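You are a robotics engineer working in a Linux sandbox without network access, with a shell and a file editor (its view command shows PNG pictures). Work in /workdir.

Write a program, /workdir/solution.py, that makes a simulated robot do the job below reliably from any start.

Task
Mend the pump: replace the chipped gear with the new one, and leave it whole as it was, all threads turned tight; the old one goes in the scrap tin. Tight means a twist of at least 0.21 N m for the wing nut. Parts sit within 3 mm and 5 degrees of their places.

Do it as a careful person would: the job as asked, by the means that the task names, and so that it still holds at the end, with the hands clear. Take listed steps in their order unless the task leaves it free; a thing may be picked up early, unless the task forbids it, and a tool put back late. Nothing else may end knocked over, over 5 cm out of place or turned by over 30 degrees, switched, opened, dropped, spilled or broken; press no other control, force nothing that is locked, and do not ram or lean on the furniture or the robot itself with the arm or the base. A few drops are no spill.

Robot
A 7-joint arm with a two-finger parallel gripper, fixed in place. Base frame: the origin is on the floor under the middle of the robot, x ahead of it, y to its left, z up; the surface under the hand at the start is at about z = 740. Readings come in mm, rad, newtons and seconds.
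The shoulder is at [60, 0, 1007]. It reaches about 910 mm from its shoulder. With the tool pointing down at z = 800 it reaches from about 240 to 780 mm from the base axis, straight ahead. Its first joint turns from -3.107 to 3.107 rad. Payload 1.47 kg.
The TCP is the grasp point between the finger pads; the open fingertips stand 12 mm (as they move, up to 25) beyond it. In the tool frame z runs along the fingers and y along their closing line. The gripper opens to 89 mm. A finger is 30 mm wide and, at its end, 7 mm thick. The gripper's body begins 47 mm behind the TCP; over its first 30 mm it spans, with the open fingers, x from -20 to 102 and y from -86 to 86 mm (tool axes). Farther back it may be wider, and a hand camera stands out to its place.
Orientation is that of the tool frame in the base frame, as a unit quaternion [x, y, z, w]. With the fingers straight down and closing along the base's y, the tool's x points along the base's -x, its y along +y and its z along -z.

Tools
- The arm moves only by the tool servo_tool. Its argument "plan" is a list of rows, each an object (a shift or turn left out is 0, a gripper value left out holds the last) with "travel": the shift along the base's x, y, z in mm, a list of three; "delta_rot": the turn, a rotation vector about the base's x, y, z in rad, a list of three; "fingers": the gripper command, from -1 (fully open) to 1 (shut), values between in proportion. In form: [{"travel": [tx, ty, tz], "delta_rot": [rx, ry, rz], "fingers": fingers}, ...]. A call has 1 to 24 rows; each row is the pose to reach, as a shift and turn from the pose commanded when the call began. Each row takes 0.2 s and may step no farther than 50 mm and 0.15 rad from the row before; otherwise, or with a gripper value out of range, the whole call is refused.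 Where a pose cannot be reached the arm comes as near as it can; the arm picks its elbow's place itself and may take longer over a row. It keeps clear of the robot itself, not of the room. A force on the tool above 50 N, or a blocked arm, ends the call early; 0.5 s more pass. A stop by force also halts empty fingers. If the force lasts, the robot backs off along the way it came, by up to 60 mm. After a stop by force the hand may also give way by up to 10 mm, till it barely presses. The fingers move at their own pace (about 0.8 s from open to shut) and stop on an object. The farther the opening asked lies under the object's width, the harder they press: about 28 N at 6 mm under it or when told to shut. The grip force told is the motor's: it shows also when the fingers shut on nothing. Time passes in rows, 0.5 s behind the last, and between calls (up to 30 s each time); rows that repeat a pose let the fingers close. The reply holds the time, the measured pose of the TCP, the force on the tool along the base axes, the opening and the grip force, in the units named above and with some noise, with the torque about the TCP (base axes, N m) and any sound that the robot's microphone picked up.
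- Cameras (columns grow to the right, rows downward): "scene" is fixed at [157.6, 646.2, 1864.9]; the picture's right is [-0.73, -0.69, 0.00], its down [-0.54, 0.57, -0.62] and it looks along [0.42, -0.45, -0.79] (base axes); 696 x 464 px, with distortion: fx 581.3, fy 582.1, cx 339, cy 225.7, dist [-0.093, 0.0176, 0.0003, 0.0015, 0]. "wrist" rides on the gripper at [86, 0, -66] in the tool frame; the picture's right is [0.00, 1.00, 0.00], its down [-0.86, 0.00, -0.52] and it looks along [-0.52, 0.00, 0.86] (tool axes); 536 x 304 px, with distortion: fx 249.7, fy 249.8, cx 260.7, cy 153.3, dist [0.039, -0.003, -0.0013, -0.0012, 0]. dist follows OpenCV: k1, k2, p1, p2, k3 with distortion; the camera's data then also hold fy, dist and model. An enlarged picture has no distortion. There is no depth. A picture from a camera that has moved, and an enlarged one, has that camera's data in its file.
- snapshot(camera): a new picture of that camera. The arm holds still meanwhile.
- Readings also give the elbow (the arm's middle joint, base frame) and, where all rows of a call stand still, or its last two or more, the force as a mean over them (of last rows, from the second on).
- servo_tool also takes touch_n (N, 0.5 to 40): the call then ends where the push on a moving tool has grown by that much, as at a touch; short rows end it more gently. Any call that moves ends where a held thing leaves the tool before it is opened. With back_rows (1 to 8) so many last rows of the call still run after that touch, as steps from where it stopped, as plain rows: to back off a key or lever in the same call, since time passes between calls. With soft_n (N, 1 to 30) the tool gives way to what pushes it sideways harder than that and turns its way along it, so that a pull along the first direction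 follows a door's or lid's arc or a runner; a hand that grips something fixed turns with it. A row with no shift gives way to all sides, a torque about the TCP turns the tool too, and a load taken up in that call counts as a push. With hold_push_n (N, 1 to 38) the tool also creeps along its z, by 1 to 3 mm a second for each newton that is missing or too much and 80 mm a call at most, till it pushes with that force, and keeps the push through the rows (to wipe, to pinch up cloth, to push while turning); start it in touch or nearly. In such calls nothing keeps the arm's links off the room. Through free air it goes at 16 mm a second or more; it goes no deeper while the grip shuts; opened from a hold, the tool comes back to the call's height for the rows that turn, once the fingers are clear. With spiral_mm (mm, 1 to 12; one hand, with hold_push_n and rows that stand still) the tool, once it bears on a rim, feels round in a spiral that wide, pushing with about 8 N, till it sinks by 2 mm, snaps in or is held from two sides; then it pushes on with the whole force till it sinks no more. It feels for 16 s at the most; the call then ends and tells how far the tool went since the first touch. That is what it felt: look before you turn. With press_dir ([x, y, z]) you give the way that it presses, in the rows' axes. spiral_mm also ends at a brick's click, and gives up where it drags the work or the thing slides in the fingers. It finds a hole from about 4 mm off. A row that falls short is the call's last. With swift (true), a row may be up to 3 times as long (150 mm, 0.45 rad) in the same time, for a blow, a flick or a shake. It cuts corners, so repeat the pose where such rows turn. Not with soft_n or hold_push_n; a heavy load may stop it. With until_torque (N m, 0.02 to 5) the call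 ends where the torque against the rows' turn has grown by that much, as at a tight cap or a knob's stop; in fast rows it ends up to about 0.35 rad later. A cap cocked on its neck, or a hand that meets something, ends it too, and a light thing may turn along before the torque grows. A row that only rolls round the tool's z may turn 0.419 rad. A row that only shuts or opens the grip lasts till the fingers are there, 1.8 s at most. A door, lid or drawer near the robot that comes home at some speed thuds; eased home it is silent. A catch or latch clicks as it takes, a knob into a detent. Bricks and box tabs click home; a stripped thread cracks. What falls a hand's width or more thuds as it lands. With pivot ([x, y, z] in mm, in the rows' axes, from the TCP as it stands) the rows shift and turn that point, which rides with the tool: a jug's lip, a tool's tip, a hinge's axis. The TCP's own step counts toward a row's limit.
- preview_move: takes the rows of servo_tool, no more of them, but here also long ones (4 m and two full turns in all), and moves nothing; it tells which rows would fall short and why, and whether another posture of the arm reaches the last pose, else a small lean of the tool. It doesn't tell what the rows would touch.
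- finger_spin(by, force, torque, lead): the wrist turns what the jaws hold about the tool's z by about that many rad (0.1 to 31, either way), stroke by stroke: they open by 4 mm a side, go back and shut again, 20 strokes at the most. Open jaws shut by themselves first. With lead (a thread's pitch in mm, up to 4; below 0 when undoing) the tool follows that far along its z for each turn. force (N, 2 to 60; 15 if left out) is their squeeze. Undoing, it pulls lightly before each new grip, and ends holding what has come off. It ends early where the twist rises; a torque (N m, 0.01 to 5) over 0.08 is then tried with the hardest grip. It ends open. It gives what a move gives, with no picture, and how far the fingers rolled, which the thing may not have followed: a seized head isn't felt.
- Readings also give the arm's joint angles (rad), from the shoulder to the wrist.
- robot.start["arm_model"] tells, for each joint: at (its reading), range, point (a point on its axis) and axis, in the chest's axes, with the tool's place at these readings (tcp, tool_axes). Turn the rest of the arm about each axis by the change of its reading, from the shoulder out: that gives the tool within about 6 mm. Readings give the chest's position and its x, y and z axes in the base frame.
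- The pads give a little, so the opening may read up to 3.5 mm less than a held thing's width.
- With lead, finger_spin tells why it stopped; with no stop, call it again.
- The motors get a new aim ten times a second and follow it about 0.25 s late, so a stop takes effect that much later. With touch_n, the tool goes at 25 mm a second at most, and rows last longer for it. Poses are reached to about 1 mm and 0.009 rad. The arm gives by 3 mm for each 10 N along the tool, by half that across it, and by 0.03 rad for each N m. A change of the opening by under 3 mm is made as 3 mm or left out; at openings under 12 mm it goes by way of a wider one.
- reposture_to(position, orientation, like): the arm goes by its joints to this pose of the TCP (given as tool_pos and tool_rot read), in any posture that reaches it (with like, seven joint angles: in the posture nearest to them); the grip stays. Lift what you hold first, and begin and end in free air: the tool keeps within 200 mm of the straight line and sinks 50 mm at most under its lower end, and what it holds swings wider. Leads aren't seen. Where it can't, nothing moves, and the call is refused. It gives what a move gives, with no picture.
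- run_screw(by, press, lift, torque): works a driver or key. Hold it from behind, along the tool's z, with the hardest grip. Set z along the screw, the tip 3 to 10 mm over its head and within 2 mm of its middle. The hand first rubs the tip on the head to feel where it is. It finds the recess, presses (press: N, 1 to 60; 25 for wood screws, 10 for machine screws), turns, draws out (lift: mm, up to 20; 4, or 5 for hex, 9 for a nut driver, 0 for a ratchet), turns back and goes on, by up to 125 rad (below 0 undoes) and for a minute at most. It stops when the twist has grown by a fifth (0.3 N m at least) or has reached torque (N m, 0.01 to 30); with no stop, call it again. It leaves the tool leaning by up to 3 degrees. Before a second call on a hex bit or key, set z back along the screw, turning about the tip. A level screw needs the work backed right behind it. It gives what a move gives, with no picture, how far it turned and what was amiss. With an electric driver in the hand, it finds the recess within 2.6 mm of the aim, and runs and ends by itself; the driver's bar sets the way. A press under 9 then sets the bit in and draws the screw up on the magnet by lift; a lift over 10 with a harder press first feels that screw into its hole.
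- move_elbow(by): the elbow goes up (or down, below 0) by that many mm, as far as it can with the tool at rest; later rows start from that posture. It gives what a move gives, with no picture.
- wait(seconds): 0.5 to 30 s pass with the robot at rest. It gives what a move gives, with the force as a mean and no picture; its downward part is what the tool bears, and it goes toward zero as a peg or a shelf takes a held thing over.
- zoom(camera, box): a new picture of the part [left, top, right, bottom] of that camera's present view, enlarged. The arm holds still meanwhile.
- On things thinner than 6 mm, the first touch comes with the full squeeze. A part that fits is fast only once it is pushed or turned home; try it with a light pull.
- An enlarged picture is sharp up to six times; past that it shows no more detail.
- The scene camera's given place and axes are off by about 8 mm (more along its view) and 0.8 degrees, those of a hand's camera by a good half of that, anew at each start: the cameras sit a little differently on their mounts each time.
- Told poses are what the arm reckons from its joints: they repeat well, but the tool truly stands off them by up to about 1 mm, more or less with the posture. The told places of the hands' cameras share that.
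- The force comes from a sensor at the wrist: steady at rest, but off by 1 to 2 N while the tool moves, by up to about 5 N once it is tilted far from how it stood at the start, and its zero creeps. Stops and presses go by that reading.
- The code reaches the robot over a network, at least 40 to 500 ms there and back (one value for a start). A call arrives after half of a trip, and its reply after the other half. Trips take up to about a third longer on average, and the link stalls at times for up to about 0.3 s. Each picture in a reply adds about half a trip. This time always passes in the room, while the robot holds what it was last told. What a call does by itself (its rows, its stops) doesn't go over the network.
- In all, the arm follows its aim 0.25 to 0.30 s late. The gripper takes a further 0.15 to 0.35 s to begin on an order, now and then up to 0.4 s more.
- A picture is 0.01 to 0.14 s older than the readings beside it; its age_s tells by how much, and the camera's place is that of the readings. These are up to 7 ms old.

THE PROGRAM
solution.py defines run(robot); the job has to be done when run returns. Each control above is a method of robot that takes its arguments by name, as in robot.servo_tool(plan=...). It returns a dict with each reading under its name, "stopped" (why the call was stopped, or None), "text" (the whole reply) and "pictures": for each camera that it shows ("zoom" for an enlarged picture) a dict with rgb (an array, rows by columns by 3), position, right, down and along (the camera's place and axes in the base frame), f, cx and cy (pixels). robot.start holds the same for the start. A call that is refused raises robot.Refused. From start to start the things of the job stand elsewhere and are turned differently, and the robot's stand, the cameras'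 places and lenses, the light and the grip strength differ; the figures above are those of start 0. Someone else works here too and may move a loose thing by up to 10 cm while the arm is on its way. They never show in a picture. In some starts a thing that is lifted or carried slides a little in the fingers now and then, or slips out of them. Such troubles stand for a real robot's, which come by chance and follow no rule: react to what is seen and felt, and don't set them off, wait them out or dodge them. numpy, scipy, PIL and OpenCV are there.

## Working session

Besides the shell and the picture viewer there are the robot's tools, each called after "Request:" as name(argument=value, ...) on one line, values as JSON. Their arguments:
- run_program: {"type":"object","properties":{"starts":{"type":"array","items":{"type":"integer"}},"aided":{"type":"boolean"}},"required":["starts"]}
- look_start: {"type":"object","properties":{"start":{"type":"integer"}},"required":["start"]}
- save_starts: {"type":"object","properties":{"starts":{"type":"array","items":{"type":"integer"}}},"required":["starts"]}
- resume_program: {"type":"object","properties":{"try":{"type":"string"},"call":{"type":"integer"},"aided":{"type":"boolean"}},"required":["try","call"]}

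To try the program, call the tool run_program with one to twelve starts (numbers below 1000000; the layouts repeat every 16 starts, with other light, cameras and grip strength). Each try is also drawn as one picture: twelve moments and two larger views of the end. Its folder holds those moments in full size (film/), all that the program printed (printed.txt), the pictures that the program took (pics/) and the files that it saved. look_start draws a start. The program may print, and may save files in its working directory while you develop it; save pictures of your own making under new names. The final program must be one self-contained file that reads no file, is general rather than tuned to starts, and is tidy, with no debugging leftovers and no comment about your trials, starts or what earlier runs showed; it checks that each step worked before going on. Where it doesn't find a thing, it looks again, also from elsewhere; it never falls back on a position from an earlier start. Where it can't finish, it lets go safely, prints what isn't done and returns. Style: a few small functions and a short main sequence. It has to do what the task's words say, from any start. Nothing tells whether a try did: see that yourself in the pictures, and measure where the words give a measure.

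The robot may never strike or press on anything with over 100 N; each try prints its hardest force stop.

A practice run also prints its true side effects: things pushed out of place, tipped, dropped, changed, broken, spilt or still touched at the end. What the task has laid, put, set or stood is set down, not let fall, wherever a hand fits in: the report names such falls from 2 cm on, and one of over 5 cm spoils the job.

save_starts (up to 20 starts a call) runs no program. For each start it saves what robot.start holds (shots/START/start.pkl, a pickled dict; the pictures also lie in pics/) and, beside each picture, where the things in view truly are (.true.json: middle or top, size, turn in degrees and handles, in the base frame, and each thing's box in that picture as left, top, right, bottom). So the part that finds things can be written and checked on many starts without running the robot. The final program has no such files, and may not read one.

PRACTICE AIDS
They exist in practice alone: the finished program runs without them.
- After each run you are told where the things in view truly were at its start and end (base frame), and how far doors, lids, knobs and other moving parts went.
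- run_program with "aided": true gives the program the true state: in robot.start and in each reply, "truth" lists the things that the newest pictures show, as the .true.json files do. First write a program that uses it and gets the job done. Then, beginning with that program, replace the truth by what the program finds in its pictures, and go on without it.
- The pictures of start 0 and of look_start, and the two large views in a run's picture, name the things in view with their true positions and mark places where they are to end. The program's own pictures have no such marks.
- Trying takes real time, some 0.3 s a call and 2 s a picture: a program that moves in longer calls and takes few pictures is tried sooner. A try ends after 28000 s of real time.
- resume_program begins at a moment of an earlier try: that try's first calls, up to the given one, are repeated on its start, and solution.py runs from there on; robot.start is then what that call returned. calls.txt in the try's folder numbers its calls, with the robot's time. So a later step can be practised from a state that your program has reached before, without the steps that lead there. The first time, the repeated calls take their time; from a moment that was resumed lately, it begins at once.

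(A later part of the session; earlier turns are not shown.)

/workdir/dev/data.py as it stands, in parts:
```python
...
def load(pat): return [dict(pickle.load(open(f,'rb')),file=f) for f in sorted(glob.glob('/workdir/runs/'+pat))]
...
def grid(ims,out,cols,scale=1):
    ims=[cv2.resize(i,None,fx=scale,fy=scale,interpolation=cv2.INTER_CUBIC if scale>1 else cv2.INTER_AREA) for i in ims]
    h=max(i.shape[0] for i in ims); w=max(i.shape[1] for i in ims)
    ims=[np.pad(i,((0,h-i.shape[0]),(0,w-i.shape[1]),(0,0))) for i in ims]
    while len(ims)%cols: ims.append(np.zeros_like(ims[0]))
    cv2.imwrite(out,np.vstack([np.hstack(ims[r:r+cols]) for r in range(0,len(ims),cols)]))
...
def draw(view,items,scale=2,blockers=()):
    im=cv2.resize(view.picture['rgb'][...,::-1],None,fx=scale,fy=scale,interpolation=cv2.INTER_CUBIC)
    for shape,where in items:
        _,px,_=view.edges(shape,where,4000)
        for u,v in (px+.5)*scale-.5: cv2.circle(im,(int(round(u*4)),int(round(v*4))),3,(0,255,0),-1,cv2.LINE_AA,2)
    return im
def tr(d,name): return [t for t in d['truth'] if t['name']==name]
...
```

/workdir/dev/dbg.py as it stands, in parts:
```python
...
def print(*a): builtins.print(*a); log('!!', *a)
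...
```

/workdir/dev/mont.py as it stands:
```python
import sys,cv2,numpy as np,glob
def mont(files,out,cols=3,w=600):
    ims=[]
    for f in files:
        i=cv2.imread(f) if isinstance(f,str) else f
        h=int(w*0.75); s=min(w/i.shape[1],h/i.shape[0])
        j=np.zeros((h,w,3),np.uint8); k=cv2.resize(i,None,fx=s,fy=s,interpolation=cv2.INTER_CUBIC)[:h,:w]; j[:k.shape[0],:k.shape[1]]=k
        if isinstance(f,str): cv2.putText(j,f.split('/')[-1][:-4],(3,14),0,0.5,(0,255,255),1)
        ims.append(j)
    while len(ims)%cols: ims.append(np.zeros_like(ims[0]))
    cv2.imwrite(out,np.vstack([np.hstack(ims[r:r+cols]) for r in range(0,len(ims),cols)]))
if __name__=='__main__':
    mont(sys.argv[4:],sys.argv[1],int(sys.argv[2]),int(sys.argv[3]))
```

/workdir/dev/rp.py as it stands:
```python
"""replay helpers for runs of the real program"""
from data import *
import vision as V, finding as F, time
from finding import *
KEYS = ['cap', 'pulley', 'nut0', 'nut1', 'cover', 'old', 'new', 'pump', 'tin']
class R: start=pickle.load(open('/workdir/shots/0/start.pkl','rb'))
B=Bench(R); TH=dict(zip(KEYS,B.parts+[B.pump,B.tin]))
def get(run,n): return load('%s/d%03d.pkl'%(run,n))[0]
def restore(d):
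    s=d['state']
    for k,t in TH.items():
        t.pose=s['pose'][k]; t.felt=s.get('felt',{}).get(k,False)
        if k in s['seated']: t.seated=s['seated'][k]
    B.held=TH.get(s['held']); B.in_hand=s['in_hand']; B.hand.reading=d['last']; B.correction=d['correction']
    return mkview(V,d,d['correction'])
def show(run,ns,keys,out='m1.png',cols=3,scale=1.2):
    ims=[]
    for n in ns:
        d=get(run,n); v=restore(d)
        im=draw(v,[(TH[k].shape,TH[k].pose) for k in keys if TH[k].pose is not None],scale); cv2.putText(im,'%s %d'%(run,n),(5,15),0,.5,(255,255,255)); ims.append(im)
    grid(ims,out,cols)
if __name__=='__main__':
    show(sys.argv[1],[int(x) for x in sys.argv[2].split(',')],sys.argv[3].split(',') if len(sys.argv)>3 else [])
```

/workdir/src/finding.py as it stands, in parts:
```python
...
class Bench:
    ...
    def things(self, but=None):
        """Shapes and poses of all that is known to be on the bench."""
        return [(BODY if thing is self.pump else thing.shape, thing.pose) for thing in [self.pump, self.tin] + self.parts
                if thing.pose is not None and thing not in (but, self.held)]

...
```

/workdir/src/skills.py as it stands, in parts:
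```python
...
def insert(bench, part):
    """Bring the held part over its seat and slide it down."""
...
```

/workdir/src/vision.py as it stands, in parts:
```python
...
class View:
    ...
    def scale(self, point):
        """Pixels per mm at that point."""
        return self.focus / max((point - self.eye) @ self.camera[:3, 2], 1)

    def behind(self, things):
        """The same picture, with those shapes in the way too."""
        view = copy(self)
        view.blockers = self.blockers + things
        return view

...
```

```bash
cd /workdir; grep -v "^#" runs/016_start0/log.txt | grep -v "RECOG False" | cut -c1-200
```

```text
===== calibrate
    RECOG True pump [610. 126. 750.] [(0.42, 0), (0.42, 0), (0.07, 0), (0.07, 0)] 1.1s pump at [589.9 181.4 775.6] yaw 89.8 tilt 0.0 | err [ 4.9  1.4 -8.4] yaw -90.0 tilt 0
    PUMP pump at [584.6 180.4 783.3] yaw 89.9 tilt 0.0 | err [-0.4  0.4 -0.7] yaw -90.0 tilt 0 [  0.    0.7 -10.6]
===== survey
    RECOG True scrap tin [ 730. -128.  747.] [(0.37, 0), (0.16, 0), (0.15, 0), (0.14, 0)] 0.6s scrap tin at [691.  -71.1 761.8] yaw 89.8 tilt 0.0 | err [ 1.  -1.1 -5.2] yaw -90.0 tilt 0
    RECOG True new gear [541. -78. 747.] [(0.48, 0), (0.18, 0), (0.16, 29), (0.15, 27)] 1.1s new gear at [544.5 -81.1 772.7] yaw 14.5 tilt 0.0 | err [-0.5 -0.1 -1.3] yaw -129.0 tilt 0
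===== take_off shaft cap
    REFINE1f 0.55 pump at [584.5 180.4 783.3] yaw 89.9 tilt 0.0 | err [-0.5  0.4 -0.7] yaw -90.0 tilt 0
    PUMP pump at [584.5 180.4 783.3] yaw 89.9 tilt 0.0 | err [-0.5  0.4 -0.7] yaw -90.0 tilt 0 [  0.    0.7 -10.6]
    REFINE1f 0.89 shaft cap at [584.8 198.  850.3] yaw 89.9 tilt 0.0 | err [-0.2 -0.  -0.7] yaw -90.0 tilt 0
    REFINE2f 0.53 shaft cap at [584.8 197.9 850.3] yaw 89.9 tilt 0.0 | err [-0.2 -0.1 -0.7] yaw -90.0 tilt 0
    INHAND [-0.6  0.1 28. ] pitch -1.7 shaft cap at [584.8 197.4 892.1] yaw 89.3 tilt 1.6 | err [-0.2 -0.6 -0.9] yaw -90.0 tilt 0
    SPOT [554. 345. 747.] 0.0s
===== take_off pulley
    REFINE1f 0.56 pump at [584.6 179.8 783.3] yaw 89.8 tilt 0.0 | err [-0.4 -0.2 -0.7] yaw -90.0 tilt 0
    PUMP pump at [584.6 179.8 783.3] yaw 89.8 tilt 0.0 | err [-0.4 -0.2 -0.7] yaw -90.0 tilt 0 [  0.    0.7 -10.6]
    REFINE1f 0.61 pulley at [584.8 197.6 827.3] yaw 89.8 tilt 0.0 | err [-0.2 -0.4 -0.7] yaw -90.0 tilt 0
    REFINE2f 0.48 pulley at [584.5 197.6 827.3] yaw 89.8 tilt 0.0 | err [-0.5 -0.4 -0.7] yaw -90.0 tilt 0
    INHAND [ 0.5 -0.3 33.7] pitch -0.4 pulley at [584.4 197.8 899. ] yaw 89.3 tilt 0.4 | err [-0.6 -0.2 -0. ] yaw -90.0 tilt 0
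    SPOT [404. 165. 747.] 0.1s
===== take_off wing nut
    REFINE1f 0.55 pump at [584.3 180.2 783.3] yaw 89.8 tilt 0.0 | err [-0.7  0.2 -0.7] yaw -90.0 tilt 0
    PUMP pump at [584.3 180.2 783.3] yaw 89.8 tilt 0.0 | err [-0.7  0.2 -0.7] yaw -90.0 tilt 0 [  0.    0.7 -10.6]
    REFINE1f 0.71 wing nut at [584.8 232.2 812.3] yaw 89.8 tilt 0.0 | err [-0.2  0.2 -0.7] yaw -90.0 tilt 0
    REFINE2f 0.48 wing nut at [584.8 232.1 812.3] yaw 89.7 tilt 0.0 | err [-0.2  0.1 -0.7] yaw -90.0 tilt 0
    INHAND [-0.4 -0.3 37.3] pitch -0.5 wing nut at [585.3 231.6 861.2] yaw 124.4 tilt 0.4 | err [ 0.3 -0.4 -0.8] yaw -57.0 tilt 0
    SPOT [504.  25. 747.] 0.0s
===== take_off wing nut
    REFINE1f 0.57 pump at [584.5 180.3 783.3] yaw 89.9 tilt 0.0 | err [-0.5  0.3 -0.7] yaw -90.0 tilt 0
    PUMP pump at [584.5 180.3 783.3] yaw 89.9 tilt 0.0 | err [-0.5  0.3 -0.7] yaw -90.0 tilt 0 [  0.    0.7 -10.6]
    REFINE1f 0.69 wing nut at [585.  128.1 812.3] yaw 89.9 tilt 0.0 | err [-0.   0.1 -0.7] yaw -90.0 tilt 0
    REFINE2f 0.61 wing nut at [584.8 128.1 812.3] yaw 89.8 tilt 0.0 | err [-0.2  0.1 -0.7] yaw -90.0 tilt 0
    INHAND [-0.5  0.  34.8] pitch -0.7 wing nut at [585.3 127.5 863.5] yaw 113.0 tilt 0.9 | err [-0.7  0.5  0.5] yaw -66.0 tilt 0
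    SPOT [424. 305. 747.] 0.0s
===== take_off cover
    REFINE1f 0.60 pump at [584.2 179.7 783.3] yaw 89.8 tilt 0.0 | err [-0.8 -0.3 -0.7] yaw -90.0 tilt 0
    PUMP pump at [584.2 179.7 783.3] yaw 89.8 tilt 0.0 | err [-0.8 -0.3 -0.7] yaw -90.0 tilt 0 [  0.    0.7 -10.6]
    REFINE1f 0.50 cover at [584.6 179.8 803.3] yaw 89.8 tilt 0.0 | err [-0.4 -0.2 -0.7] yaw -90.0 tilt 0
    REFINE2f 0.50 cover at [584.6 179.8 803.3] yaw 89.8 tilt 0.0 | err [-0.4 -0.2 -0.7] yaw -90.0 tilt 0
    INHAND [-0.6 -0.2 23.4] pitch -0.3 cover at [585.  179.6 894.6] yaw 89.8 tilt 0.4 | err [-0.  -0.4 -0.4] yaw -90.0 tilt 0
    SPOT [374. -65. 747.] 0.2s
===== scrap chipped gear
    REFINE1f 0.22 chipped gear at [584.8 162.1 787.3] yaw 89.2 tilt 0.0 | err [-0.2  0.1 -0.7] yaw -72.0 tilt 0
    RECOG True chipped gear [584. 162. 765.] [(0.36, 0), (0.26, 26), (0.19, 27), (0.12, 140)] 1.1s chipped gear at [584.8 165.2 794. ] yaw -0.1 tilt 0.0 | err [-0.2  3.2  6. ] yaw -72.0 tilt 0
    REFINE2 0.27 chipped gear at [584.7 163.4 789.5] yaw -0.4 tilt 0.0 | err [-0.3  1.4  1.5] yaw -72.0 tilt 0
!! Setback: the chipped gear has moved.
    REFINE1 0.38 chipped gear at [585.2 165.2 794. ] yaw 0.1 tilt 0.0 | err [0.2 3.2 6. ] yaw -72.0 tilt 0
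    REFINE2 0.29 chipped gear at [584.8 163.3 788.9] yaw 0.2 tilt 0.0 | err [-0.2  1.3  0.9] yaw -72.0 tilt 0
!! Setback: the chipped gear has moved.
    REFINE1 0.37 chipped gear at [583.7 165.  793.7] yaw 0.1 tilt 0.0 | err [-1.3  3.   5.7] yaw -72.0 tilt 0
    REFINE2 0.29 chipped gear at [584.3 163.4 789.4] yaw -0.0 tilt 0.0 | err [-0.7  1.4  1.4] yaw -72.0 tilt 0
!! Setback: the chipped gear has moved.
    REFINE1 0.35 chipped gear at [584.5 165.1 794.1] yaw -0.1 tilt 0.0 | err [-0.5  3.1  6.1] yaw -72.0 tilt 0
!! Setback: the chipped gear is nowhere to be seen.
    REFINE1 0.39 chipped gear at [585.4 164.7 793.7] yaw 0.1 tilt 0.0 | err [0.4 2.7 5.7] yaw -72.0 tilt 0
    REFINE2 0.33 chipped gear at [585.1 163.5 790.2] yaw 0.0 tilt 0.0 | err [0.1 1.5 2.2] yaw -72.0 tilt 0
    INHAND [-1.5 -0.2 57.6] pitch 1.1 chipped gear at [584.8 162.7 848.8] yaw 0.1 tilt 1.1 | err [-0.2 -0.3 -0.2] yaw -72.0 tilt 0
    REFINE1 0.58 scrap tin at [691.  -72.4 762.9] yaw 89.9 tilt 0.0 | err [ 1.  -2.4 -4.1] yaw -90.0 tilt 0
    REFINE1f 0.37 chipped gear at [692.4 -72.1 778.2] yaw -42.1 tilt 0.0 | err [ 0.4 -0.1  0.2] yaw -114.0 tilt 0
===== put_on new gear
    REFINE1 0.56 new gear at [545.4 -80.8 773.3] yaw 14.4 tilt 0.0 | err [ 0.4  0.2 -0.7] yaw -129.0 tilt 0
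    REFINE2 0.54 new gear at [545.3 -80.6 773.8] yaw 14.5 tilt 0.0 | err [ 0.3  0.4 -0.2] yaw -129.0 tilt 0
    INHAND [-0.8 -0.1 55.5] pitch 0.8 new gear at [544.9 -81.1 806.9] yaw 14.0 tilt 0.8 | err [-0.1 -0.1 -0.1] yaw -129.0 tilt 0
    REFINE1f 0.57 pump at [584.2 181.3 783.3] yaw 90.0 tilt 0.0 | err [-0.8  1.3 -0.7] yaw -90.0 tilt 0
    PUMP pump at [584.2 181.3 783.3] yaw 90.0 tilt 0.0 | err [-0.8  1.3 -0.7] yaw -90.0 tilt 0 [  0.    0.7 -10.6]
    REFINE1f 0.36 new gear at [584.8 162.8 788. ] yaw 1.3 tilt 0.0 | err [-0.2 -0.2  0. ] yaw -144.0 tilt 0
===== put_on cover
    REFINE1f 0.52 cover at [373.8 -64.4 750.1] yaw 89.7 tilt 0.0 | err [-0.2 -0.4  0.1] yaw -90.0 tilt 0
    REFINE2f 0.41 cover at [374.1 -64.5 750.1] yaw 89.9 tilt 0.0 | err [ 0.1 -0.5  0.1] yaw -90.0 tilt 0
    INHAND [-0.2 -0.  24.7] pitch 0.0 cover at [374.2 -63.9 782.7] yaw 89.9 tilt 0.0 | err [ 0.2 -0.9 -1.3] yaw -90.0 tilt 0
    REFINE1f 0.59 pump at [584.4 180.4 783.3] yaw 89.8 tilt 0.0 | err [-0.6  0.4 -0.7] yaw -90.0 tilt 0
    PUMP pump at [584.4 180.4 783.3] yaw 89.8 tilt 0.0 | err [-0.6  0.4 -0.7] yaw -90.0 tilt 0 [  0.    0.7 -10.6]
    REFINE1f 0.52 cover at [584.6 180.6 803.7] yaw 89.7 tilt 0.0 | err [-0.4 -0.4 -0.3] yaw -90.0 tilt 0
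===== put_on wing nut
    REFINE1f 0.76 wing nut at [423.9 305.2 750.1] yaw 90.0 tilt 0.0 | err [-0.1  0.2  1.1] yaw -90.0 tilt 0
    REFINE2f 0.69 wing nut at [424.  305.2 750.1] yaw 90.0 tilt 0.0 | err [-0.   0.2  1.1] yaw -90.0 tilt 0
    INHAND [-0.3 -0.1 36.3] pitch -0.4 wing nut at [424.1 305.5 782.8] yaw 90.2 tilt 0.3 | err [-0.9  0.5  0.8] yaw -90.0 tilt 0
    REFINE1f 0.60 pump at [584.5 179.7 783.3] yaw 89.8 tilt 0.0 | err [-0.5 -0.3 -0.7] yaw -90.0 tilt 0
    PUMP pump at [584.5 179.7 783.3] yaw 89.8 tilt 0.0 | err [-0.5 -0.3 -0.7] yaw -90.0 tilt 0 [  0.    0.7 -10.6]
    REFINE1f 0.27 wing nut at [584.8 128.9 814. ] yaw 71.0 tilt 0.0 | err [-0.2  0.9  1. ] yaw -132.0 tilt 0
    RECOG True wing nut [585. 129. 805.] [(0.66, 0), (0.66, 0), (0.39, 4), (0.28, 0)] 0.7s wing nut at [584.1 128.1 812.4] yaw 47.5 tilt 0.0 | err [-0.9  0.1 -0.6] yaw -132.0 tilt 0
===== put_on wing nut
    REFINE1f 0.70 wing nut at [505.   24.9 759.8] yaw 89.9 tilt 0.0 | err [-0.  -0.1 -1.2] yaw -90.0 tilt 0
    REFINE2f 0.56 wing nut at [504.9  24.9 759.8] yaw 89.5 tilt 0.0 | err [-0.1 -0.1 -1.2] yaw -90.0 tilt 0
    INHAND [ 0.8 -0.1 35.1] pitch -0.2 wing nut at [503.9  25.3 794. ] yaw 89.7 tilt 0.3 | err [-0.1  0.3  0. ] yaw -90.0 tilt 0
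    REFINE1f 0.58 pump at [584.7 180.3 783.3] yaw 89.7 tilt 0.0 | err [-0.3  0.3 -0.7] yaw -90.0 tilt 0
    PUMP pump at [584.7 180.3 783.3] yaw 89.7 tilt 0.0 | err [-0.3  0.3 -0.7] yaw -90.0 tilt 0 [  0.    0.7 -10.6]
    REFINE1f 0.27 wing nut at [584.3 232.1 812.9] yaw 71.5 tilt 0.0 | err [-0.7  0.1 -0.1] yaw -124.0 tilt 0
    RECOG True wing nut [585. 232. 804.] [(0.6, 0), (0.59, 0), (0.29, 8), (0.17, 111)] 0.7s wing nut at [584.2 231.9 812.4] yaw 55.8 tilt 0.0 | err [-0.8 -0.1 -0.6] yaw -124.0 tilt 0
===== put_on pulley
    REFINE1f 0.61 pulley at [404.3 165.  753.8] yaw 89.3 tilt 0.0 | err [ 0.3 -1.  -0.2] yaw -90.0 tilt 0
    REFINE2f 0.37 pulley at [404.1 165.  753.8] yaw 89.3 tilt 0.0 | err [ 0.1 -1.  -0.2] yaw -90.0 tilt 0
    INHAND [ 0.4 -0.2 34.5] pitch 0.1 pulley at [404.  164.5 786.3] yaw 89.3 tilt 0.1 | err [ 0.  -0.5 -0.7] yaw -90.0 tilt 0
    REFINE1f 0.56 pump at [584.4 180.3 783.3] yaw 89.8 tilt 0.0 | err [-0.6  0.3 -0.7] yaw -90.0 tilt 0
    PUMP pump at [584.4 180.3 783.3] yaw 89.8 tilt 0.0 | err [-0.6  0.3 -0.7] yaw -90.0 tilt 0 [  0.    0.7 -10.6]
    REFINE1f 0.53 pulley at [585.  198.4 827.7] yaw 90.2 tilt 0.0 | err [-0.   0.4 -0.3] yaw -89.0 tilt 0
===== put_on shaft cap
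    REFINE1f 0.87 shaft cap at [553.9 346.4 759.7] yaw 89.4 tilt 0.0 | err [-0.1  0.4 -0.3] yaw -90.0 tilt 0
    REFINE2f 0.63 shaft cap at [554.  346.4 759.7] yaw 89.4 tilt 0.0 | err [ 0.   0.4 -0.3] yaw -90.0 tilt 0
    INHAND [-0.8 -0.2 28.2] pitch -1.6 shaft cap at [554.2 345.7 792.3] yaw 90.1 tilt 1.6 | err [-0.8 -0.3 -0.7] yaw -90.0 tilt 0
    REFINE1f 0.57 pump at [584.6 180.6 783.3] yaw 89.8 tilt 0.0 | err [-0.4  0.6 -0.7] yaw -90.0 tilt 0
    PUMP pump at [584.6 180.6 783.3] yaw 89.8 tilt 0.0 | err [-0.4  0.6 -0.7] yaw -90.0 tilt 0 [  0.    0.7 -10.6]
    REFINE1f 0.69 shaft cap at [584.8 197.8 850. ] yaw 90.1 tilt 0.0 | err [-0.2 -0.2 -1. ] yaw -90.0 tilt 0
===== free_hand
!! The pump is mended.
```

View /workdir/runs/016_start0/film.png

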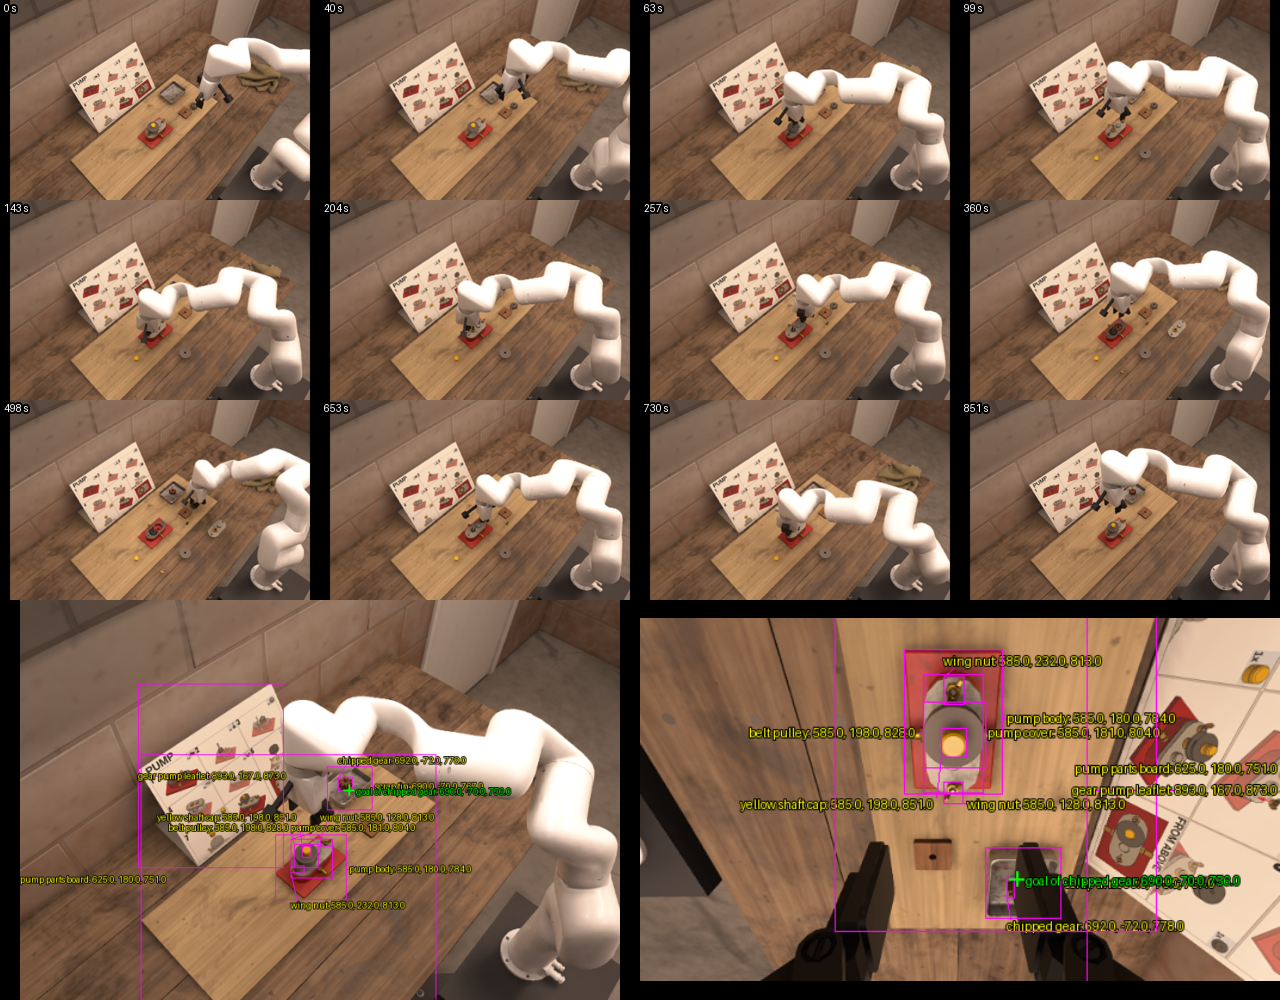

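```bash
cd /workdir; python - <<'E'
import json,glob
for s in range(32):
    for f in glob.glob('shots/%d/pics/*.true.json'%s):
        d=json.load(open(f)); d=d if isinstance(d,list) else d.get('things',d)
        for t in d:
            if 'leaflet' in t['name']: print(s,f[-20:],t['centre'],t.get('yaw'))
E
python - <<'E'
import sys; sys.path.insert(0,'/workdir/dev')
from data import *
for run in ('016_start0','016_start2'):
    last=None
    for d in load(run+'/d*.pkl'):
        t=tr(d,'gear pump leaflet')
        if t and t[0]['centre']!=last: last=t[0]['centre']; print(d['file'],last,t[0]['yaw'])
E
```

```text
/workdir/runs/016_start0/d001.pkl [893.0, 167.0, 873.0] -90.0
/workdir/runs/016_start2/d001.pkl [895.0, 276.0, 873.0] -90.0
```

```bash
cd /workdir; grep -v "^#" runs/016_start1/log.txt | grep -v "RECOG False" | cut -c1-170 | sed -n '/take_off cover/,$p' ; echo; grep -v "^#" runs/016_start2/log.txt | grep -v "RECOG False\|PUMP" | cut -c1-170
```

```text
===== take_off cover
    REFINE1f 0.59 pump at [633.8 229.2 783.7] yaw 89.8 tilt 0.0 | err [-0.2  0.2 -0.3] yaw -90.0 tilt 0
    PUMP pump at [633.8 229.2 783.7] yaw 89.8 tilt 0.0 | err [-0.2  0.2 -0.3] yaw -90.0 tilt 0 [-0.6  2.8  0.1]
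    REFINE1f 0.53 cover at [633.8 228.7 803.7] yaw 89.8 tilt 0.0 | err [-0.2 -0.3 -0.3] yaw -90.0 tilt 0
    REFINE2f 0.53 cover at [634.  228.6 803.7] yaw 89.8 tilt 0.0 | err [-0.  -0.4 -0.3] yaw -90.0 tilt 0
    INHAND [-0.3 -0.3 24.5] pitch -0.2 cover at [633.6 228.1 893.1] yaw 89.7 tilt 0.3 | err [-0.4 -0.9  0.1] yaw -90.0 tilt 0
    SPOT [ 606. -123.  748.] 0.2s
===== scrap chipped gear
    REFINE1f 0.25 chipped gear at [633.8 211.4 787.7] yaw 89.2 tilt 0.0 | err [-0.2 -0.6 -0.3] yaw -72.0 tilt 0
!! Setback: the chipped gear is nowhere to be seen.
    REFINE1f 0.24 chipped gear at [633.6 211.4 787.7] yaw 90.1 tilt 0.0 | err [-0.4 -0.6 -0.3] yaw -72.0 tilt 0
    RECOG True chipped gear [634. 211. 766.] [(0.41, 137), (0.4, 0), (0.24, 138), (0.23, 25)] 1.1s chipped gear at [634.8 213.  792.7] yaw -0.2 tilt 0.0 | err [0.8 1.  4.
    REFINE2 0.36 chipped gear at [634.3 212.4 790.3] yaw -0.0 tilt 0.0 | err [0.3 0.4 2.3] yaw -72.0 tilt 0
    INHAND [-1.2  0.6 58.2] pitch 0.6 chipped gear at [634.1 210.3 849.3] yaw -0.3 tilt 0.7 | err [ 0.1 -0.7  0.3] yaw -72.0 tilt 0
    REFINE1 0.25 scrap tin at [900.  132.1 763. ] yaw 92.2 tilt 0.0 | err [160.  152.1  -4. ] yaw -90.0 tilt 0
!! Setback: the scrap tin has gone from its place.
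    SPOT [426. 387. 748.] 0.1s
    REFINE1f 0.44 chipped gear at [424.9 386.3 762.7] yaw 77.8 tilt 0.0 | err [-1.1 -0.7  0.7] yaw 6.0 tilt 0
    REFINE2f 0.41 chipped gear at [424.9 386.5 762.7] yaw 77.7 tilt 0.0 | err [-1.1 -0.5  0.7] yaw 6.0 tilt 0
    INHAND [-0.9  0.3 56.1] pitch 1.3 chipped gear at [424.8 385.7 795.2] yaw 77.6 tilt 1.3 | err [-0.2 -0.3  0.2] yaw 6.0 tilt 1
    REFINE1 0.24 scrap tin at [899.7 132.2 763.5] yaw 92.3 tilt 0.0 | err [159.7 152.2  -3.5] yaw -90.0 tilt 0
!! Setback: the scrap tin has gone from its place.
    SPOT [416. 387. 748.] 0.1s
    REFINE1f 0.45 chipped gear at [415.8 386.  762.5] yaw 17.7 tilt 0.0 | err [-0.2 -0.   0.5] yaw -54.0 tilt 0
    REFINE2f 0.44 chipped gear at [415.9 386.  762.5] yaw 17.7 tilt 0.0 | err [-0.1  0.   0.5] yaw -54.0 tilt 0
    INHAND [-0.3  0.2 56.7] pitch 1.2 chipped gear at [416.2 385.2 794.6] yaw 17.7 tilt 1.3 | err [ 0.2 -0.8  0.6] yaw -54.0 tilt 0
    REFINE1 0.25 scrap tin at [900.  132.3 763.3] yaw 92.2 tilt 0.0 | err [160.  152.3  -3.7] yaw -90.0 tilt 0
!! Setback: the scrap tin has gone from its place.
    SPOT [456. 347. 748.] 0.1s
    REFINE1f 0.47 chipped gear at [456.7 346.3 762.2] yaw -42.2 tilt 0.0 | err [-0.3 -0.7  0.2] yaw -114.0 tilt 0
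    REFINE2f 0.42 chipped gear at [456.9 346.4 762.2] yaw -42.2 tilt 0.0 | err [-0.1 -0.6  0.2] yaw -114.0 tilt 0
    INHAND [-0.2 -0.  55.6] pitch 1.3 chipped gear at [456.7 345.9 795.4] yaw -41.9 tilt 1.3 | err [-0.3 -0.1  0.4] yaw -114.0 tilt 0
    REFINE1 0.24 scrap tin at [900.  132.4 763.6] yaw 92.3 tilt 0.0 | err [160.  152.4  -3.4] yaw -90.0 tilt 0
!! Setback: the scrap tin has gone from its place.
    SPOT [456. 437. 748.] 0.1s
    REFINE1f 0.43 chipped gear at [456.6 435.8 762.4] yaw 77.6 tilt 0.0 | err [-0.4 -0.2  0.4] yaw 6.0 tilt 0
    REFINE2f 0.42 chipped gear at [456.6 435.9 762.4] yaw 77.5 tilt 0.0 | err [-0.4 -0.1  0.4] yaw 6.0 tilt 0
    INHAND [-0.9 -0.  56.1] pitch 1.2 chipped gear at [456.5 435.  795.2] yaw 77.4 tilt 1.0 | err [ 0.5 -1.   0.2] yaw 6.0 tilt 1
    REFINE1 0.24 scrap tin at [900.1 132.5 763.6] yaw 92.4 tilt 0.0 | err [160.1 152.5  -3.4] yaw -90.0 tilt 0
!! Setback: the scrap tin has gone from its place.
    SPOT [396.   7. 748.] 0.0s
    REFINE1f 0.43 chipped gear at [397.5   7.9 764.5] yaw 17.0 tilt 0.0 | err [-0.5  0.9  2.5] yaw -55.0 tilt 0
    REFINE2f 0.23 chipped gear at [397.6   8.  764.5] yaw 16.9 tilt 0.0 | err [-0.4  1.   2.5] yaw -55.0 tilt 0
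!! Setback: the chipped gear has moved.
===== free_hand
!! Not done: put the chipped gear in the tin, fit the new gear, fit the cover, fit the wing nut, fit the wing nut, fit the pulley, fit the shaft cap.

===== calibrate
    RECOG True pump [610. 240. 750.] [(0.52, 0), (0.52, 0), (0.52, 0), (0.29, 0)] 0.9s pump at [585.  283.5 784.6] yaw 89.5 tilt 0.0 | err [-0.   3.5  0.6] yaw -90.0 tilt
===== survey
    RECOG True scrap tin [678.  88. 748.] [(0.49, 0), (0.21, 0), (0.2, 0), (0.2, 0)] 0.6s scrap tin at [646.6  35.2 760.8] yaw 85.5 tilt 0.0 | err [ 1.6 -1.8 -6.2] yaw 86
    RECOG True new gear [552. 157. 748.] [(0.46, 0), (0.22, 25), (0.21, 25), (0.15, 24)] 0.6s new gear at [558.9 151.7 774.6] yaw 7.7 tilt 0.0 | err [-0.1  0.7  0.6] yaw 
===== take_off shaft cap
    REFINE1f 0.46 pump at [585.2 280.5 784.4] yaw 89.7 tilt 0.0 | err [0.2 0.5 0.4] yaw -90.0 tilt 0
    REFINE1f 0.84 shaft cap at [585.7 299.  851.4] yaw 89.7 tilt 0.0 | err [0.7 1.  0.4] yaw -90.0 tilt 0
    REFINE2f 0.50 shaft cap at [585.6 299.1 851.4] yaw 89.7 tilt 0.0 | err [0.6 1.1 0.4] yaw -90.0 tilt 0
    INHAND [-1.1 -0.2 27.7] pitch -1.9 shaft cap at [585.3 298.1 893.8] yaw 89.8 tilt 1.9 | err [0.3 0.1 0.8] yaw -90.0 tilt 0
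    SPOT [516. 440. 748.] 0.0s
===== take_off pulley
    REFINE1f 0.49 pump at [585.3 280.8 784.4] yaw 89.7 tilt 0.0 | err [0.3 0.8 0.4] yaw -90.0 tilt 0
    REFINE1f 0.62 pulley at [585.7 298.8 828.4] yaw 89.7 tilt 0.0 | err [0.7 0.8 0.4] yaw -90.0 tilt 0
    REFINE2f 0.36 pulley at [585.8 298.2 828.4] yaw 89.7 tilt 0.0 | err [0.8 0.2 0.4] yaw -90.0 tilt 0
    INHAND [-0.2 -0.3 33.1] pitch -0.4 pulley at [585.5 298.  900.5] yaw 89.0 tilt 0.6 | err [0.5 0.  0.5] yaw -90.0 tilt 0
    SPOT [406. 280. 748.] 0.1s
===== take_off wing nut
    REFINE1f 0.51 pump at [585.6 281.4 784.4] yaw 89.7 tilt 0.0 | err [0.6 1.4 0.4] yaw -90.0 tilt 0
    REFINE1f 0.66 wing nut at [585.6 333.1 813.4] yaw 89.7 tilt 0.0 | err [0.6 1.1 0.4] yaw -90.0 tilt 0
    REFINE2f 0.25 wing nut at [585.7 332.7 813.4] yaw 90.0 tilt 0.0 | err [0.7 0.7 0.4] yaw -90.0 tilt 0
!! Setback: the wing nut has moved.
    REFINE1f 0.52 pump at [585.5 281.3 784.4] yaw 89.7 tilt 0.0 | err [0.5 1.3 0.4] yaw -90.0 tilt 0
    REFINE1f 0.66 wing nut at [585.6 333.1 813.4] yaw 89.8 tilt 0.0 | err [0.6 1.1 0.4] yaw -90.0 tilt 0
    REFINE2f 0.10 wing nut at [584.9 332.4 813.4] yaw 89.7 tilt 0.0 | err [-0.1  0.4  0.4] yaw -90.0 tilt 0
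!! Setback: the wing nut has moved.
    REFINE1f 0.53 pump at [585.7 281.4 784.4] yaw 89.7 tilt 0.0 | err [0.7 1.4 0.4] yaw -90.0 tilt 0
    REFINE1f 0.66 wing nut at [585.8 333.  813.4] yaw 89.7 tilt 0.0 | err [0.8 1.  0.4] yaw -90.0 tilt 0
    REFINE2f 0.30 wing nut at [585.8 332.6 813.4] yaw 90.0 tilt 0.0 | err [0.8 0.6 0.4] yaw -90.0 tilt 0
    INHAND [ 0.4  0.3 36.3] pitch -0.6 wing nut at [585.2 332.9 863.1] yaw 133.6 tilt 0.8 | err [ 1.2 -0.1  1.1] yaw -48.0 tilt 0
    SPOT [376. 170. 748.] 0.0s
===== take_off wing nut
    REFINE1f 0.52 pump at [586.2 281.8 784.4] yaw 89.8 tilt 0.0 | err [1.2 1.8 0.4] yaw -90.0 tilt 0
    REFINE1f 0.65 wing nut at [586.  228.3 813.4] yaw 89.6 tilt 0.0 | err [1.  0.3 0.4] yaw -90.0 tilt 0
    REFINE2f 0.61 wing nut at [586.1 228.2 813.4] yaw 89.5 tilt 0.0 | err [1.1 0.2 0.4] yaw -90.0 tilt 0
    INHAND [ 0.3  0.5 35.6] pitch -0.9 wing nut at [586.  228.1 864.2] yaw 124.6 tilt 0.9 | err [1.  0.1 0.2] yaw -56.0 tilt 0
    SPOT [426. 400. 748.] 0.0s
===== take_off cover
    REFINE1f 0.57 pump at [586.1 280.6 784.4] yaw 89.5 tilt 0.0 | err [1.1 0.6 0.4] yaw -90.0 tilt 0
    REFINE1f 0.53 cover at [585.7 281.  804.4] yaw 89.6 tilt 0.0 | err [0.7 1.  0.4] yaw -90.0 tilt 0
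    REFINE2f 0.28 cover at [585.7 280.6 804.4] yaw 89.6 tilt 0.0 | err [0.7 0.6 0.4] yaw -90.0 tilt 0
!! Setback: the cover has moved.
    REFINE1f 0.55 pump at [585.5 281.1 784.4] yaw 89.6 tilt 0.0 | err [0.5 1.1 0.4] yaw -90.0 tilt 0
    REFINE1f 0.51 cover at [585.8 280.8 804.4] yaw 89.6 tilt 0.0 | err [0.8 0.8 0.4] yaw -90.0 tilt 0
    REFINE2f 0.10 cover at [585.7 280.8 804.4] yaw 89.4 tilt 0.0 | err [0.7 0.8 0.4] yaw -90.0 tilt 0
!! Setback: the cover has moved.
    REFINE1f 0.54 pump at [585.2 281.6 784.4] yaw 89.6 tilt 0.0 | err [0.2 1.6 0.4] yaw -90.0 tilt 0
    REFINE1f 0.51 cover at [585.8 280.7 804.4] yaw 89.6 tilt 0.0 | err [0.8 0.7 0.4] yaw -90.0 tilt 0
    REFINE2f 0.25 cover at [585.7 280.2 804.4] yaw 89.6 tilt 0.0 | err [0.7 0.2 0.4] yaw -90.0 tilt 0
!! Setback: the cover has moved.
    REFINE1f 0.53 pump at [585.5 281.4 784.4] yaw 89.5 tilt 0.0 | err [0.5 1.4 0.4] yaw -90.0 tilt 0
    REFINE1f 0.51 cover at [585.6 281.1 804.4] yaw 89.6 tilt 0.0 | err [0.6 1.1 0.4] yaw -90.0 tilt 0
    REFINE2f 0.28 cover at [585.5 280.6 804.4] yaw 89.5 tilt 0.0 | err [0.5 0.6 0.4] yaw -90.0 tilt 0
!! Setback: the cover has moved.
    REFINE1f 0.56 pump at [585.6 281.5 784.4] yaw 89.6 tilt 0.0 | err [0.6 1.5 0.4] yaw -90.0 tilt 0
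    REFINE1f 0.53 cover at [585.8 281.1 804.4] yaw 89.6 tilt 0.0 | err [0.8 1.1 0.4] yaw -90.0 tilt 0
    REFINE2f 0.34 cover at [585.7 280.4 804.4] yaw 89.6 tilt 0.0 | err [0.7 0.4 0.4] yaw -90.0 tilt 0
    INHAND [-1.  -0.2 24.8] pitch -0.6 cover at [585.2 279.9 895. ] yaw 89.5 tilt 0.6 | err [ 0.2 -1.1  0. ] yaw -90.0 tilt 0
    SPOT [416.   0. 748.] 0.2s
===== scrap chipped gear
    REFINE1f 0.26 chipped gear at [585.6 263.  788.4] yaw 87.9 tilt 0.0 | err [ 1.6 -0.   0.4] yaw -72.0 tilt 0
!! Setback: the chipped gear is nowhere to be seen.
    REFINE1f 0.26 chipped gear at [585.2 263.  788.4] yaw 90.5 tilt 0.0 | err [1.2 0.  0.4] yaw -72.0 tilt 0
!! Setback: the chipped gear is nowhere to be seen.
    REFINE1f 0.24 chipped gear at [584.7 263.  788.4] yaw 88.2 tilt 0.0 | err [ 0.7 -0.   0.4] yaw -72.0 tilt 0
!! Setback: the chipped gear is nowhere to be seen.
    REFINE1f 0.27 chipped gear at [585.2 263.5 788.4] yaw 88.1 tilt 0.0 | err [1.2 0.5 0.4] yaw -72.0 tilt 0
    RECOG True chipped gear [585. 263. 766.] [(0.38, 0), (0.27, 26), (0.16, 28), (0.15, 25)] 1.0s chipped gear at [585.1 265.1 792. ] yaw -0.4 tilt 0.0 | err [1.1 2.1 4. 
    REFINE2 0.37 chipped gear at [585.2 264.8 791.3] yaw -0.3 tilt 0.0 | err [1.2 1.8 3.3] yaw -72.0 tilt 0
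    INHAND [-1.4  0.1 56.6] pitch 0.7 chipped gear at [584.7 263.3 851. ] yaw -0.6 tilt 1.0 | err [0.7 1.3 2. ] yaw -72.0 tilt 0
    REFINE1 0.50 scrap tin at [647.1  35.4 763.8] yaw 85.5 tilt 0.0 | err [ 2.1 -1.6 -3.2] yaw 86.0 tilt 0
    REFINE1f 0.43 chipped gear at [647.   35.6 779.9] yaw -0.7 tilt 0.0 | err [0.  0.6 1.9] yaw -72.0 tilt 0
===== put_on new gear
    REFINE1 0.56 new gear at [559.9 152.2 774.4] yaw 7.6 tilt 0.0 | err [0.9 1.2 0.4] yaw 44.0 tilt 0
    REFINE2 0.42 new gear at [559.8 152.6 775.7] yaw 7.5 tilt 0.0 | err [0.8 1.6 1.7] yaw 44.0 tilt 0
    INHAND [-1.9 -0.1 57.3] pitch 0.3 new gear at [559.7 150.8 806.9] yaw 7.4 tilt 0.3 | err [ 0.7 -0.2  0.9] yaw 44.0 tilt 1
    REFINE1f 0.56 pump at [585.5 282.8 784.4] yaw 89.6 tilt 0.0 | err [0.5 2.8 0.4] yaw -90.0 tilt 0
    REFINE1f 0.43 new gear at [585.2 263.  788.5] yaw -0.4 tilt 0.0 | err [1.2 1.  0.5] yaw 36.0 tilt 0
===== put_on cover
    REFINE1f 0.31 cover at [414.7   2.4 762.6] yaw 28.8 tilt 0.0 | err [-0.3  1.4  6.6] yaw -150.0 tilt 6
    RECOG True cover [416.   1. 753.] [(0.67, 6), (0.67, 6), (0.56, 6), (0.56, 6)] 0.6s cover at [415.3   1.8 755.6] yaw 29.6 tilt 6.5 | err [ 0.3  0.8 -0.4] yaw -150.0 t
    REFINE2 0.44 cover at [415.3   1.5 756.8] yaw 29.8 tilt 7.0 | err [0.3 0.5 0.8] yaw -150.0 tilt 6
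    INHAND [-0.1 -0.7 24.3] pitch -0.0 cover at [414.5   1.4 789.3] yaw 29.7 tilt 6.8 | err [ 0.5 -0.6 -0.7] yaw -150.0 tilt 6
    REFINE1f 0.60 pump at [585.4 282.1 784.4] yaw 89.8 tilt 0.0 | err [0.4 2.1 0.4] yaw -90.0 tilt 0
    REFINE1f 0.46 cover at [584.8 281.  804. ] yaw 89.3 tilt 0.0 | err [ 0.8 -0.   0. ] yaw -90.0 tilt 0
===== put_on wing nut
    REFINE1f 0.74 wing nut at [424.9 401.8 749.8] yaw 90.0 tilt 0.0 | err [0.9 0.8 0.8] yaw -90.0 tilt 0
    REFINE2f 0.16 wing nut at [424.9 401.8 749.8] yaw 90.0 tilt 0.0 | err [0.9 0.8 0.8] yaw -90.0 tilt 0
!! Setback: the wing nut has moved.
    REFINE1f 0.73 wing nut at [424.9 402.  749.8] yaw 89.9 tilt 0.0 | err [0.9 1.  0.8] yaw -90.0 tilt 0
    REFINE2f 0.55 wing nut at [424.9 401.9 749.8] yaw 89.8 tilt 0.0 | err [0.9 0.9 0.8] yaw -90.0 tilt 0
    INHAND [-0.3  0.3 36.9] pitch -0.1 wing nut at [425.1 401.9 782.7] yaw 91.3 tilt 0.2 | err [1.1 0.9 0.7] yaw -90.0 tilt 0
    REFINE1f 0.58 pump at [585.3 281.9 784.4] yaw 89.5 tilt 0.0 | err [0.3 1.9 0.4] yaw -90.0 tilt 0
    REFINE1f 0.26 wing nut at [585.5 228.8 813.7] yaw 14.4 tilt 0.0 | err [1.5 0.8 0.7] yaw 177.0 tilt 0
    RECOG True wing nut [585. 228. 805.] [(0.6, 0), (0.6, 0), (0.59, 0), (0.33, 5)] 0.7s wing nut at [584.7 228.8 812.5] yaw -3.6 tilt 0.0 | err [ 0.7  0.8 -0.5] yaw 177.
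===== put_on wing nut
    REFINE1f 0.68 wing nut at [376.1 171.1 749.9] yaw 149.8 tilt 0.0 | err [0.1 1.1 0.9] yaw -30.0 tilt 0
    REFINE2f 0.49 wing nut at [376.2 171.  749.9] yaw 149.7 tilt 0.0 | err [0.2 1.  0.9] yaw -30.0 tilt 0
    INHAND [-0.3  0.3 37.1] pitch -0.5 wing nut at [376.5 170.9 782.7] yaw 151.2 tilt 0.6 | err [ 0.5 -0.1  0.7] yaw -30.0 tilt 0
    REFINE1f 0.55 pump at [585.  281.9 784.4] yaw 89.4 tilt 0.0 | err [0.  1.9 0.4] yaw -90.0 tilt 0
    REFINE1f 0.25 wing nut at [585.9 332.3 813.4] yaw 82.8 tilt 0.0 | err [ 0.9 -0.7  0.4] yaw -127.0 tilt 0
    RECOG True wing nut [586. 333. 804.] [(0.59, 0), (0.48, 4), (0.32, 0), (0.29, 6)] 0.7s wing nut at [586.3 333.1 814.5] yaw 53.2 tilt 0.0 | err [1.3 0.1 1.5] yaw -127.
===== put_on pulley
    REFINE1f 0.53 pulley at [406.1 281.2 755.3] yaw 89.0 tilt 0.0 | err [1.1 0.2 1.3] yaw -90.0 tilt 0
    REFINE2f 0.29 pulley at [406.  281.2 755.3] yaw 89.0 tilt 0.0 | err [1.  0.2 1.3] yaw -90.0 tilt 0
!! Setback: the pulley has moved.
    REFINE1f 0.52 pulley at [406.  281.2 755.3] yaw 89.0 tilt 0.0 | err [1.  0.2 1.3] yaw -90.0 tilt 0
    REFINE2f 0.40 pulley at [406.3 281.2 755.3] yaw 89.0 tilt 0.0 | err [1.3 0.2 1.3] yaw -90.0 tilt 0
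    INHAND [-0.  -0.4 34.5] pitch -0.7 pulley at [406.1 281.3 787.4] yaw 88.6 tilt 0.4 | err [1.1 0.3 0.4] yaw -90.0 tilt 0
    REFINE1f 0.57 pump at [585.1 281.8 784.4] yaw 89.4 tilt 0.0 | err [0.1 0.8 0.4] yaw -90.0 tilt 0
    REFINE1f 0.59 pulley at [585.5 299.2 828.7] yaw 89.8 tilt 0.0 | err [0.5 0.2 0.7] yaw -89.0 tilt 0
===== put_on shaft cap
    REFINE1f 0.84 shaft cap at [516.5 442.6 761.1] yaw 89.5 tilt 0.0 | err [0.5 1.6 1.1] yaw -90.0 tilt 0
    REFINE2f 0.44 shaft cap at [516.7 442.4 761.1] yaw 89.5 tilt 0.0 | err [0.7 1.4 1.1] yaw -90.0 tilt 0
    INHAND [-1.   0.2 28.3] pitch -2.1 shaft cap at [516.1 440.6 793.6] yaw 91.3 tilt 2.0 | err [ 1.1 -0.4  0.6] yaw -90.0 tilt 0
    REFINE1f 0.61 pump at [585.4 282.  784.4] yaw 89.4 tilt 0.0 | err [0.4 1.  0.4] yaw -90.0 tilt 0
    REFINE1f 0.65 shaft cap at [585.5 299.5 851.5] yaw 89.7 tilt 0.0 | err [0.5 0.5 0.5] yaw -91.0 tilt 0
===== free_hand
!! The pump is mended.
```

```bash
cd /workdir; grep -B1 "REFINE2f 0.[12]\|REFINE1f 0.2.*chipped" runs/016_start2/log.txt | grep zoom | awk '{print $3}' | tr '\n' ' '; echo;  grep -B1 "REFINE.*chipped" runs/016_start0/log.txt | grep zoom | awk '{print $3}' | tr '\n' ' '; cat dev/mont.py dev/show.sh
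```

```text
d024 d027 d038 d041 d044 d047 d052 d088 d124 d160 d176 d188 
d035 d036 d037 d038 d039 d040 d041 d077 d078 d081 import sys,cv2,numpy as np,glob
def mont(files,out,cols=3,w=600):
    ims=[]
    for f in files:
        i=cv2.imread(f) if isinstance(f,str) else f
        h=int(w*0.75); s=min(w/i.shape[1],h/i.shape[0])
        j=np.zeros((h,w,3),np.uint8); k=cv2.resize(i,None,fx=s,fy=s,interpolation=cv2.INTER_CUBIC)[:h,:w]; j[:k.shape[0],:k.shape[1]]=k
        if isinstance(f,str): cv2.putText(j,f.split('/')[-1][:-4],(3,14),0,0.5,(0,255,255),1)
        ims.append(j)
    while len(ims)%cols: ims.append(np.zeros_like(ims[0]))
    cv2.imwrite(out,np.vstack([np.hstack(ims[r:r+cols]) for r in range(0,len(ims),cols)]))
if __name__=='__main__':
    mont(sys.argv[4:],sys.argv[1],int(sys.argv[2]),int(sys.argv[3]))
#!/bin/bash
grep -v '>> snapshot\|>> zoom' $1/printed.txt | sed 's/>> servo_tool//; s/ft_force/F/; s/wrist_torque/T/; s/finger_gap/gap/; s/finger_force/gf/; s/tool_pos/p/; s/; the commanded pose[^;]*j7/ j7/; s/the force on the tool changed by as much as was asked/touch/; s/clock: //' | cut -c1-${2:-330}
```

```bash
cd /workdir/dev; export PYTHONDONTWRITEBYTECODE=1; cat > t9.py <<'E'
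from rp import *
ims=[]
for run,n,k in [('016_start2',23,'nut0'),('016_start2',24,'nut0'),('016_start2',27,'nut0'),('016_start2',38,'cover'),('016_start2',41,'cover'),('016_start2',176,'nut1'),('016_start2',188,'pulley'),('016_start2',52,'old'),('016_start0',35,'old')]:
    d=get(run,n); v=restore(d); t=TH[k]
    a=draw(v,[],0.6); b=draw(v.behind(B.things(t)),[(t.shape,t.pose)],0.6); print(v.size,v.grain,v.scale(t.middle))
    ims+=[np.hstack([a,b])]
grid(ims,'m1.png',3)
E
python t9.py
```

```text
[536 306] 0.030462840125054003 4.302882791708213
[536 306] 0.042085197258519946 6.354879883254894
[536 306] 0.04384172805834374 6.424762354289651
[536 306] 0.037986077310123614 2.1505237869124065
[536 306] 0.03862873256707568 2.171078508141298
[536 306] 0.0273323530591305 6.416339206752093
[536 306] 0.030414584505980957 3.9265603725314393
[536 306] 0.029136104333401268 3.402173641469771
[536 306] 0.0235571945490582 3.439764010706436
```

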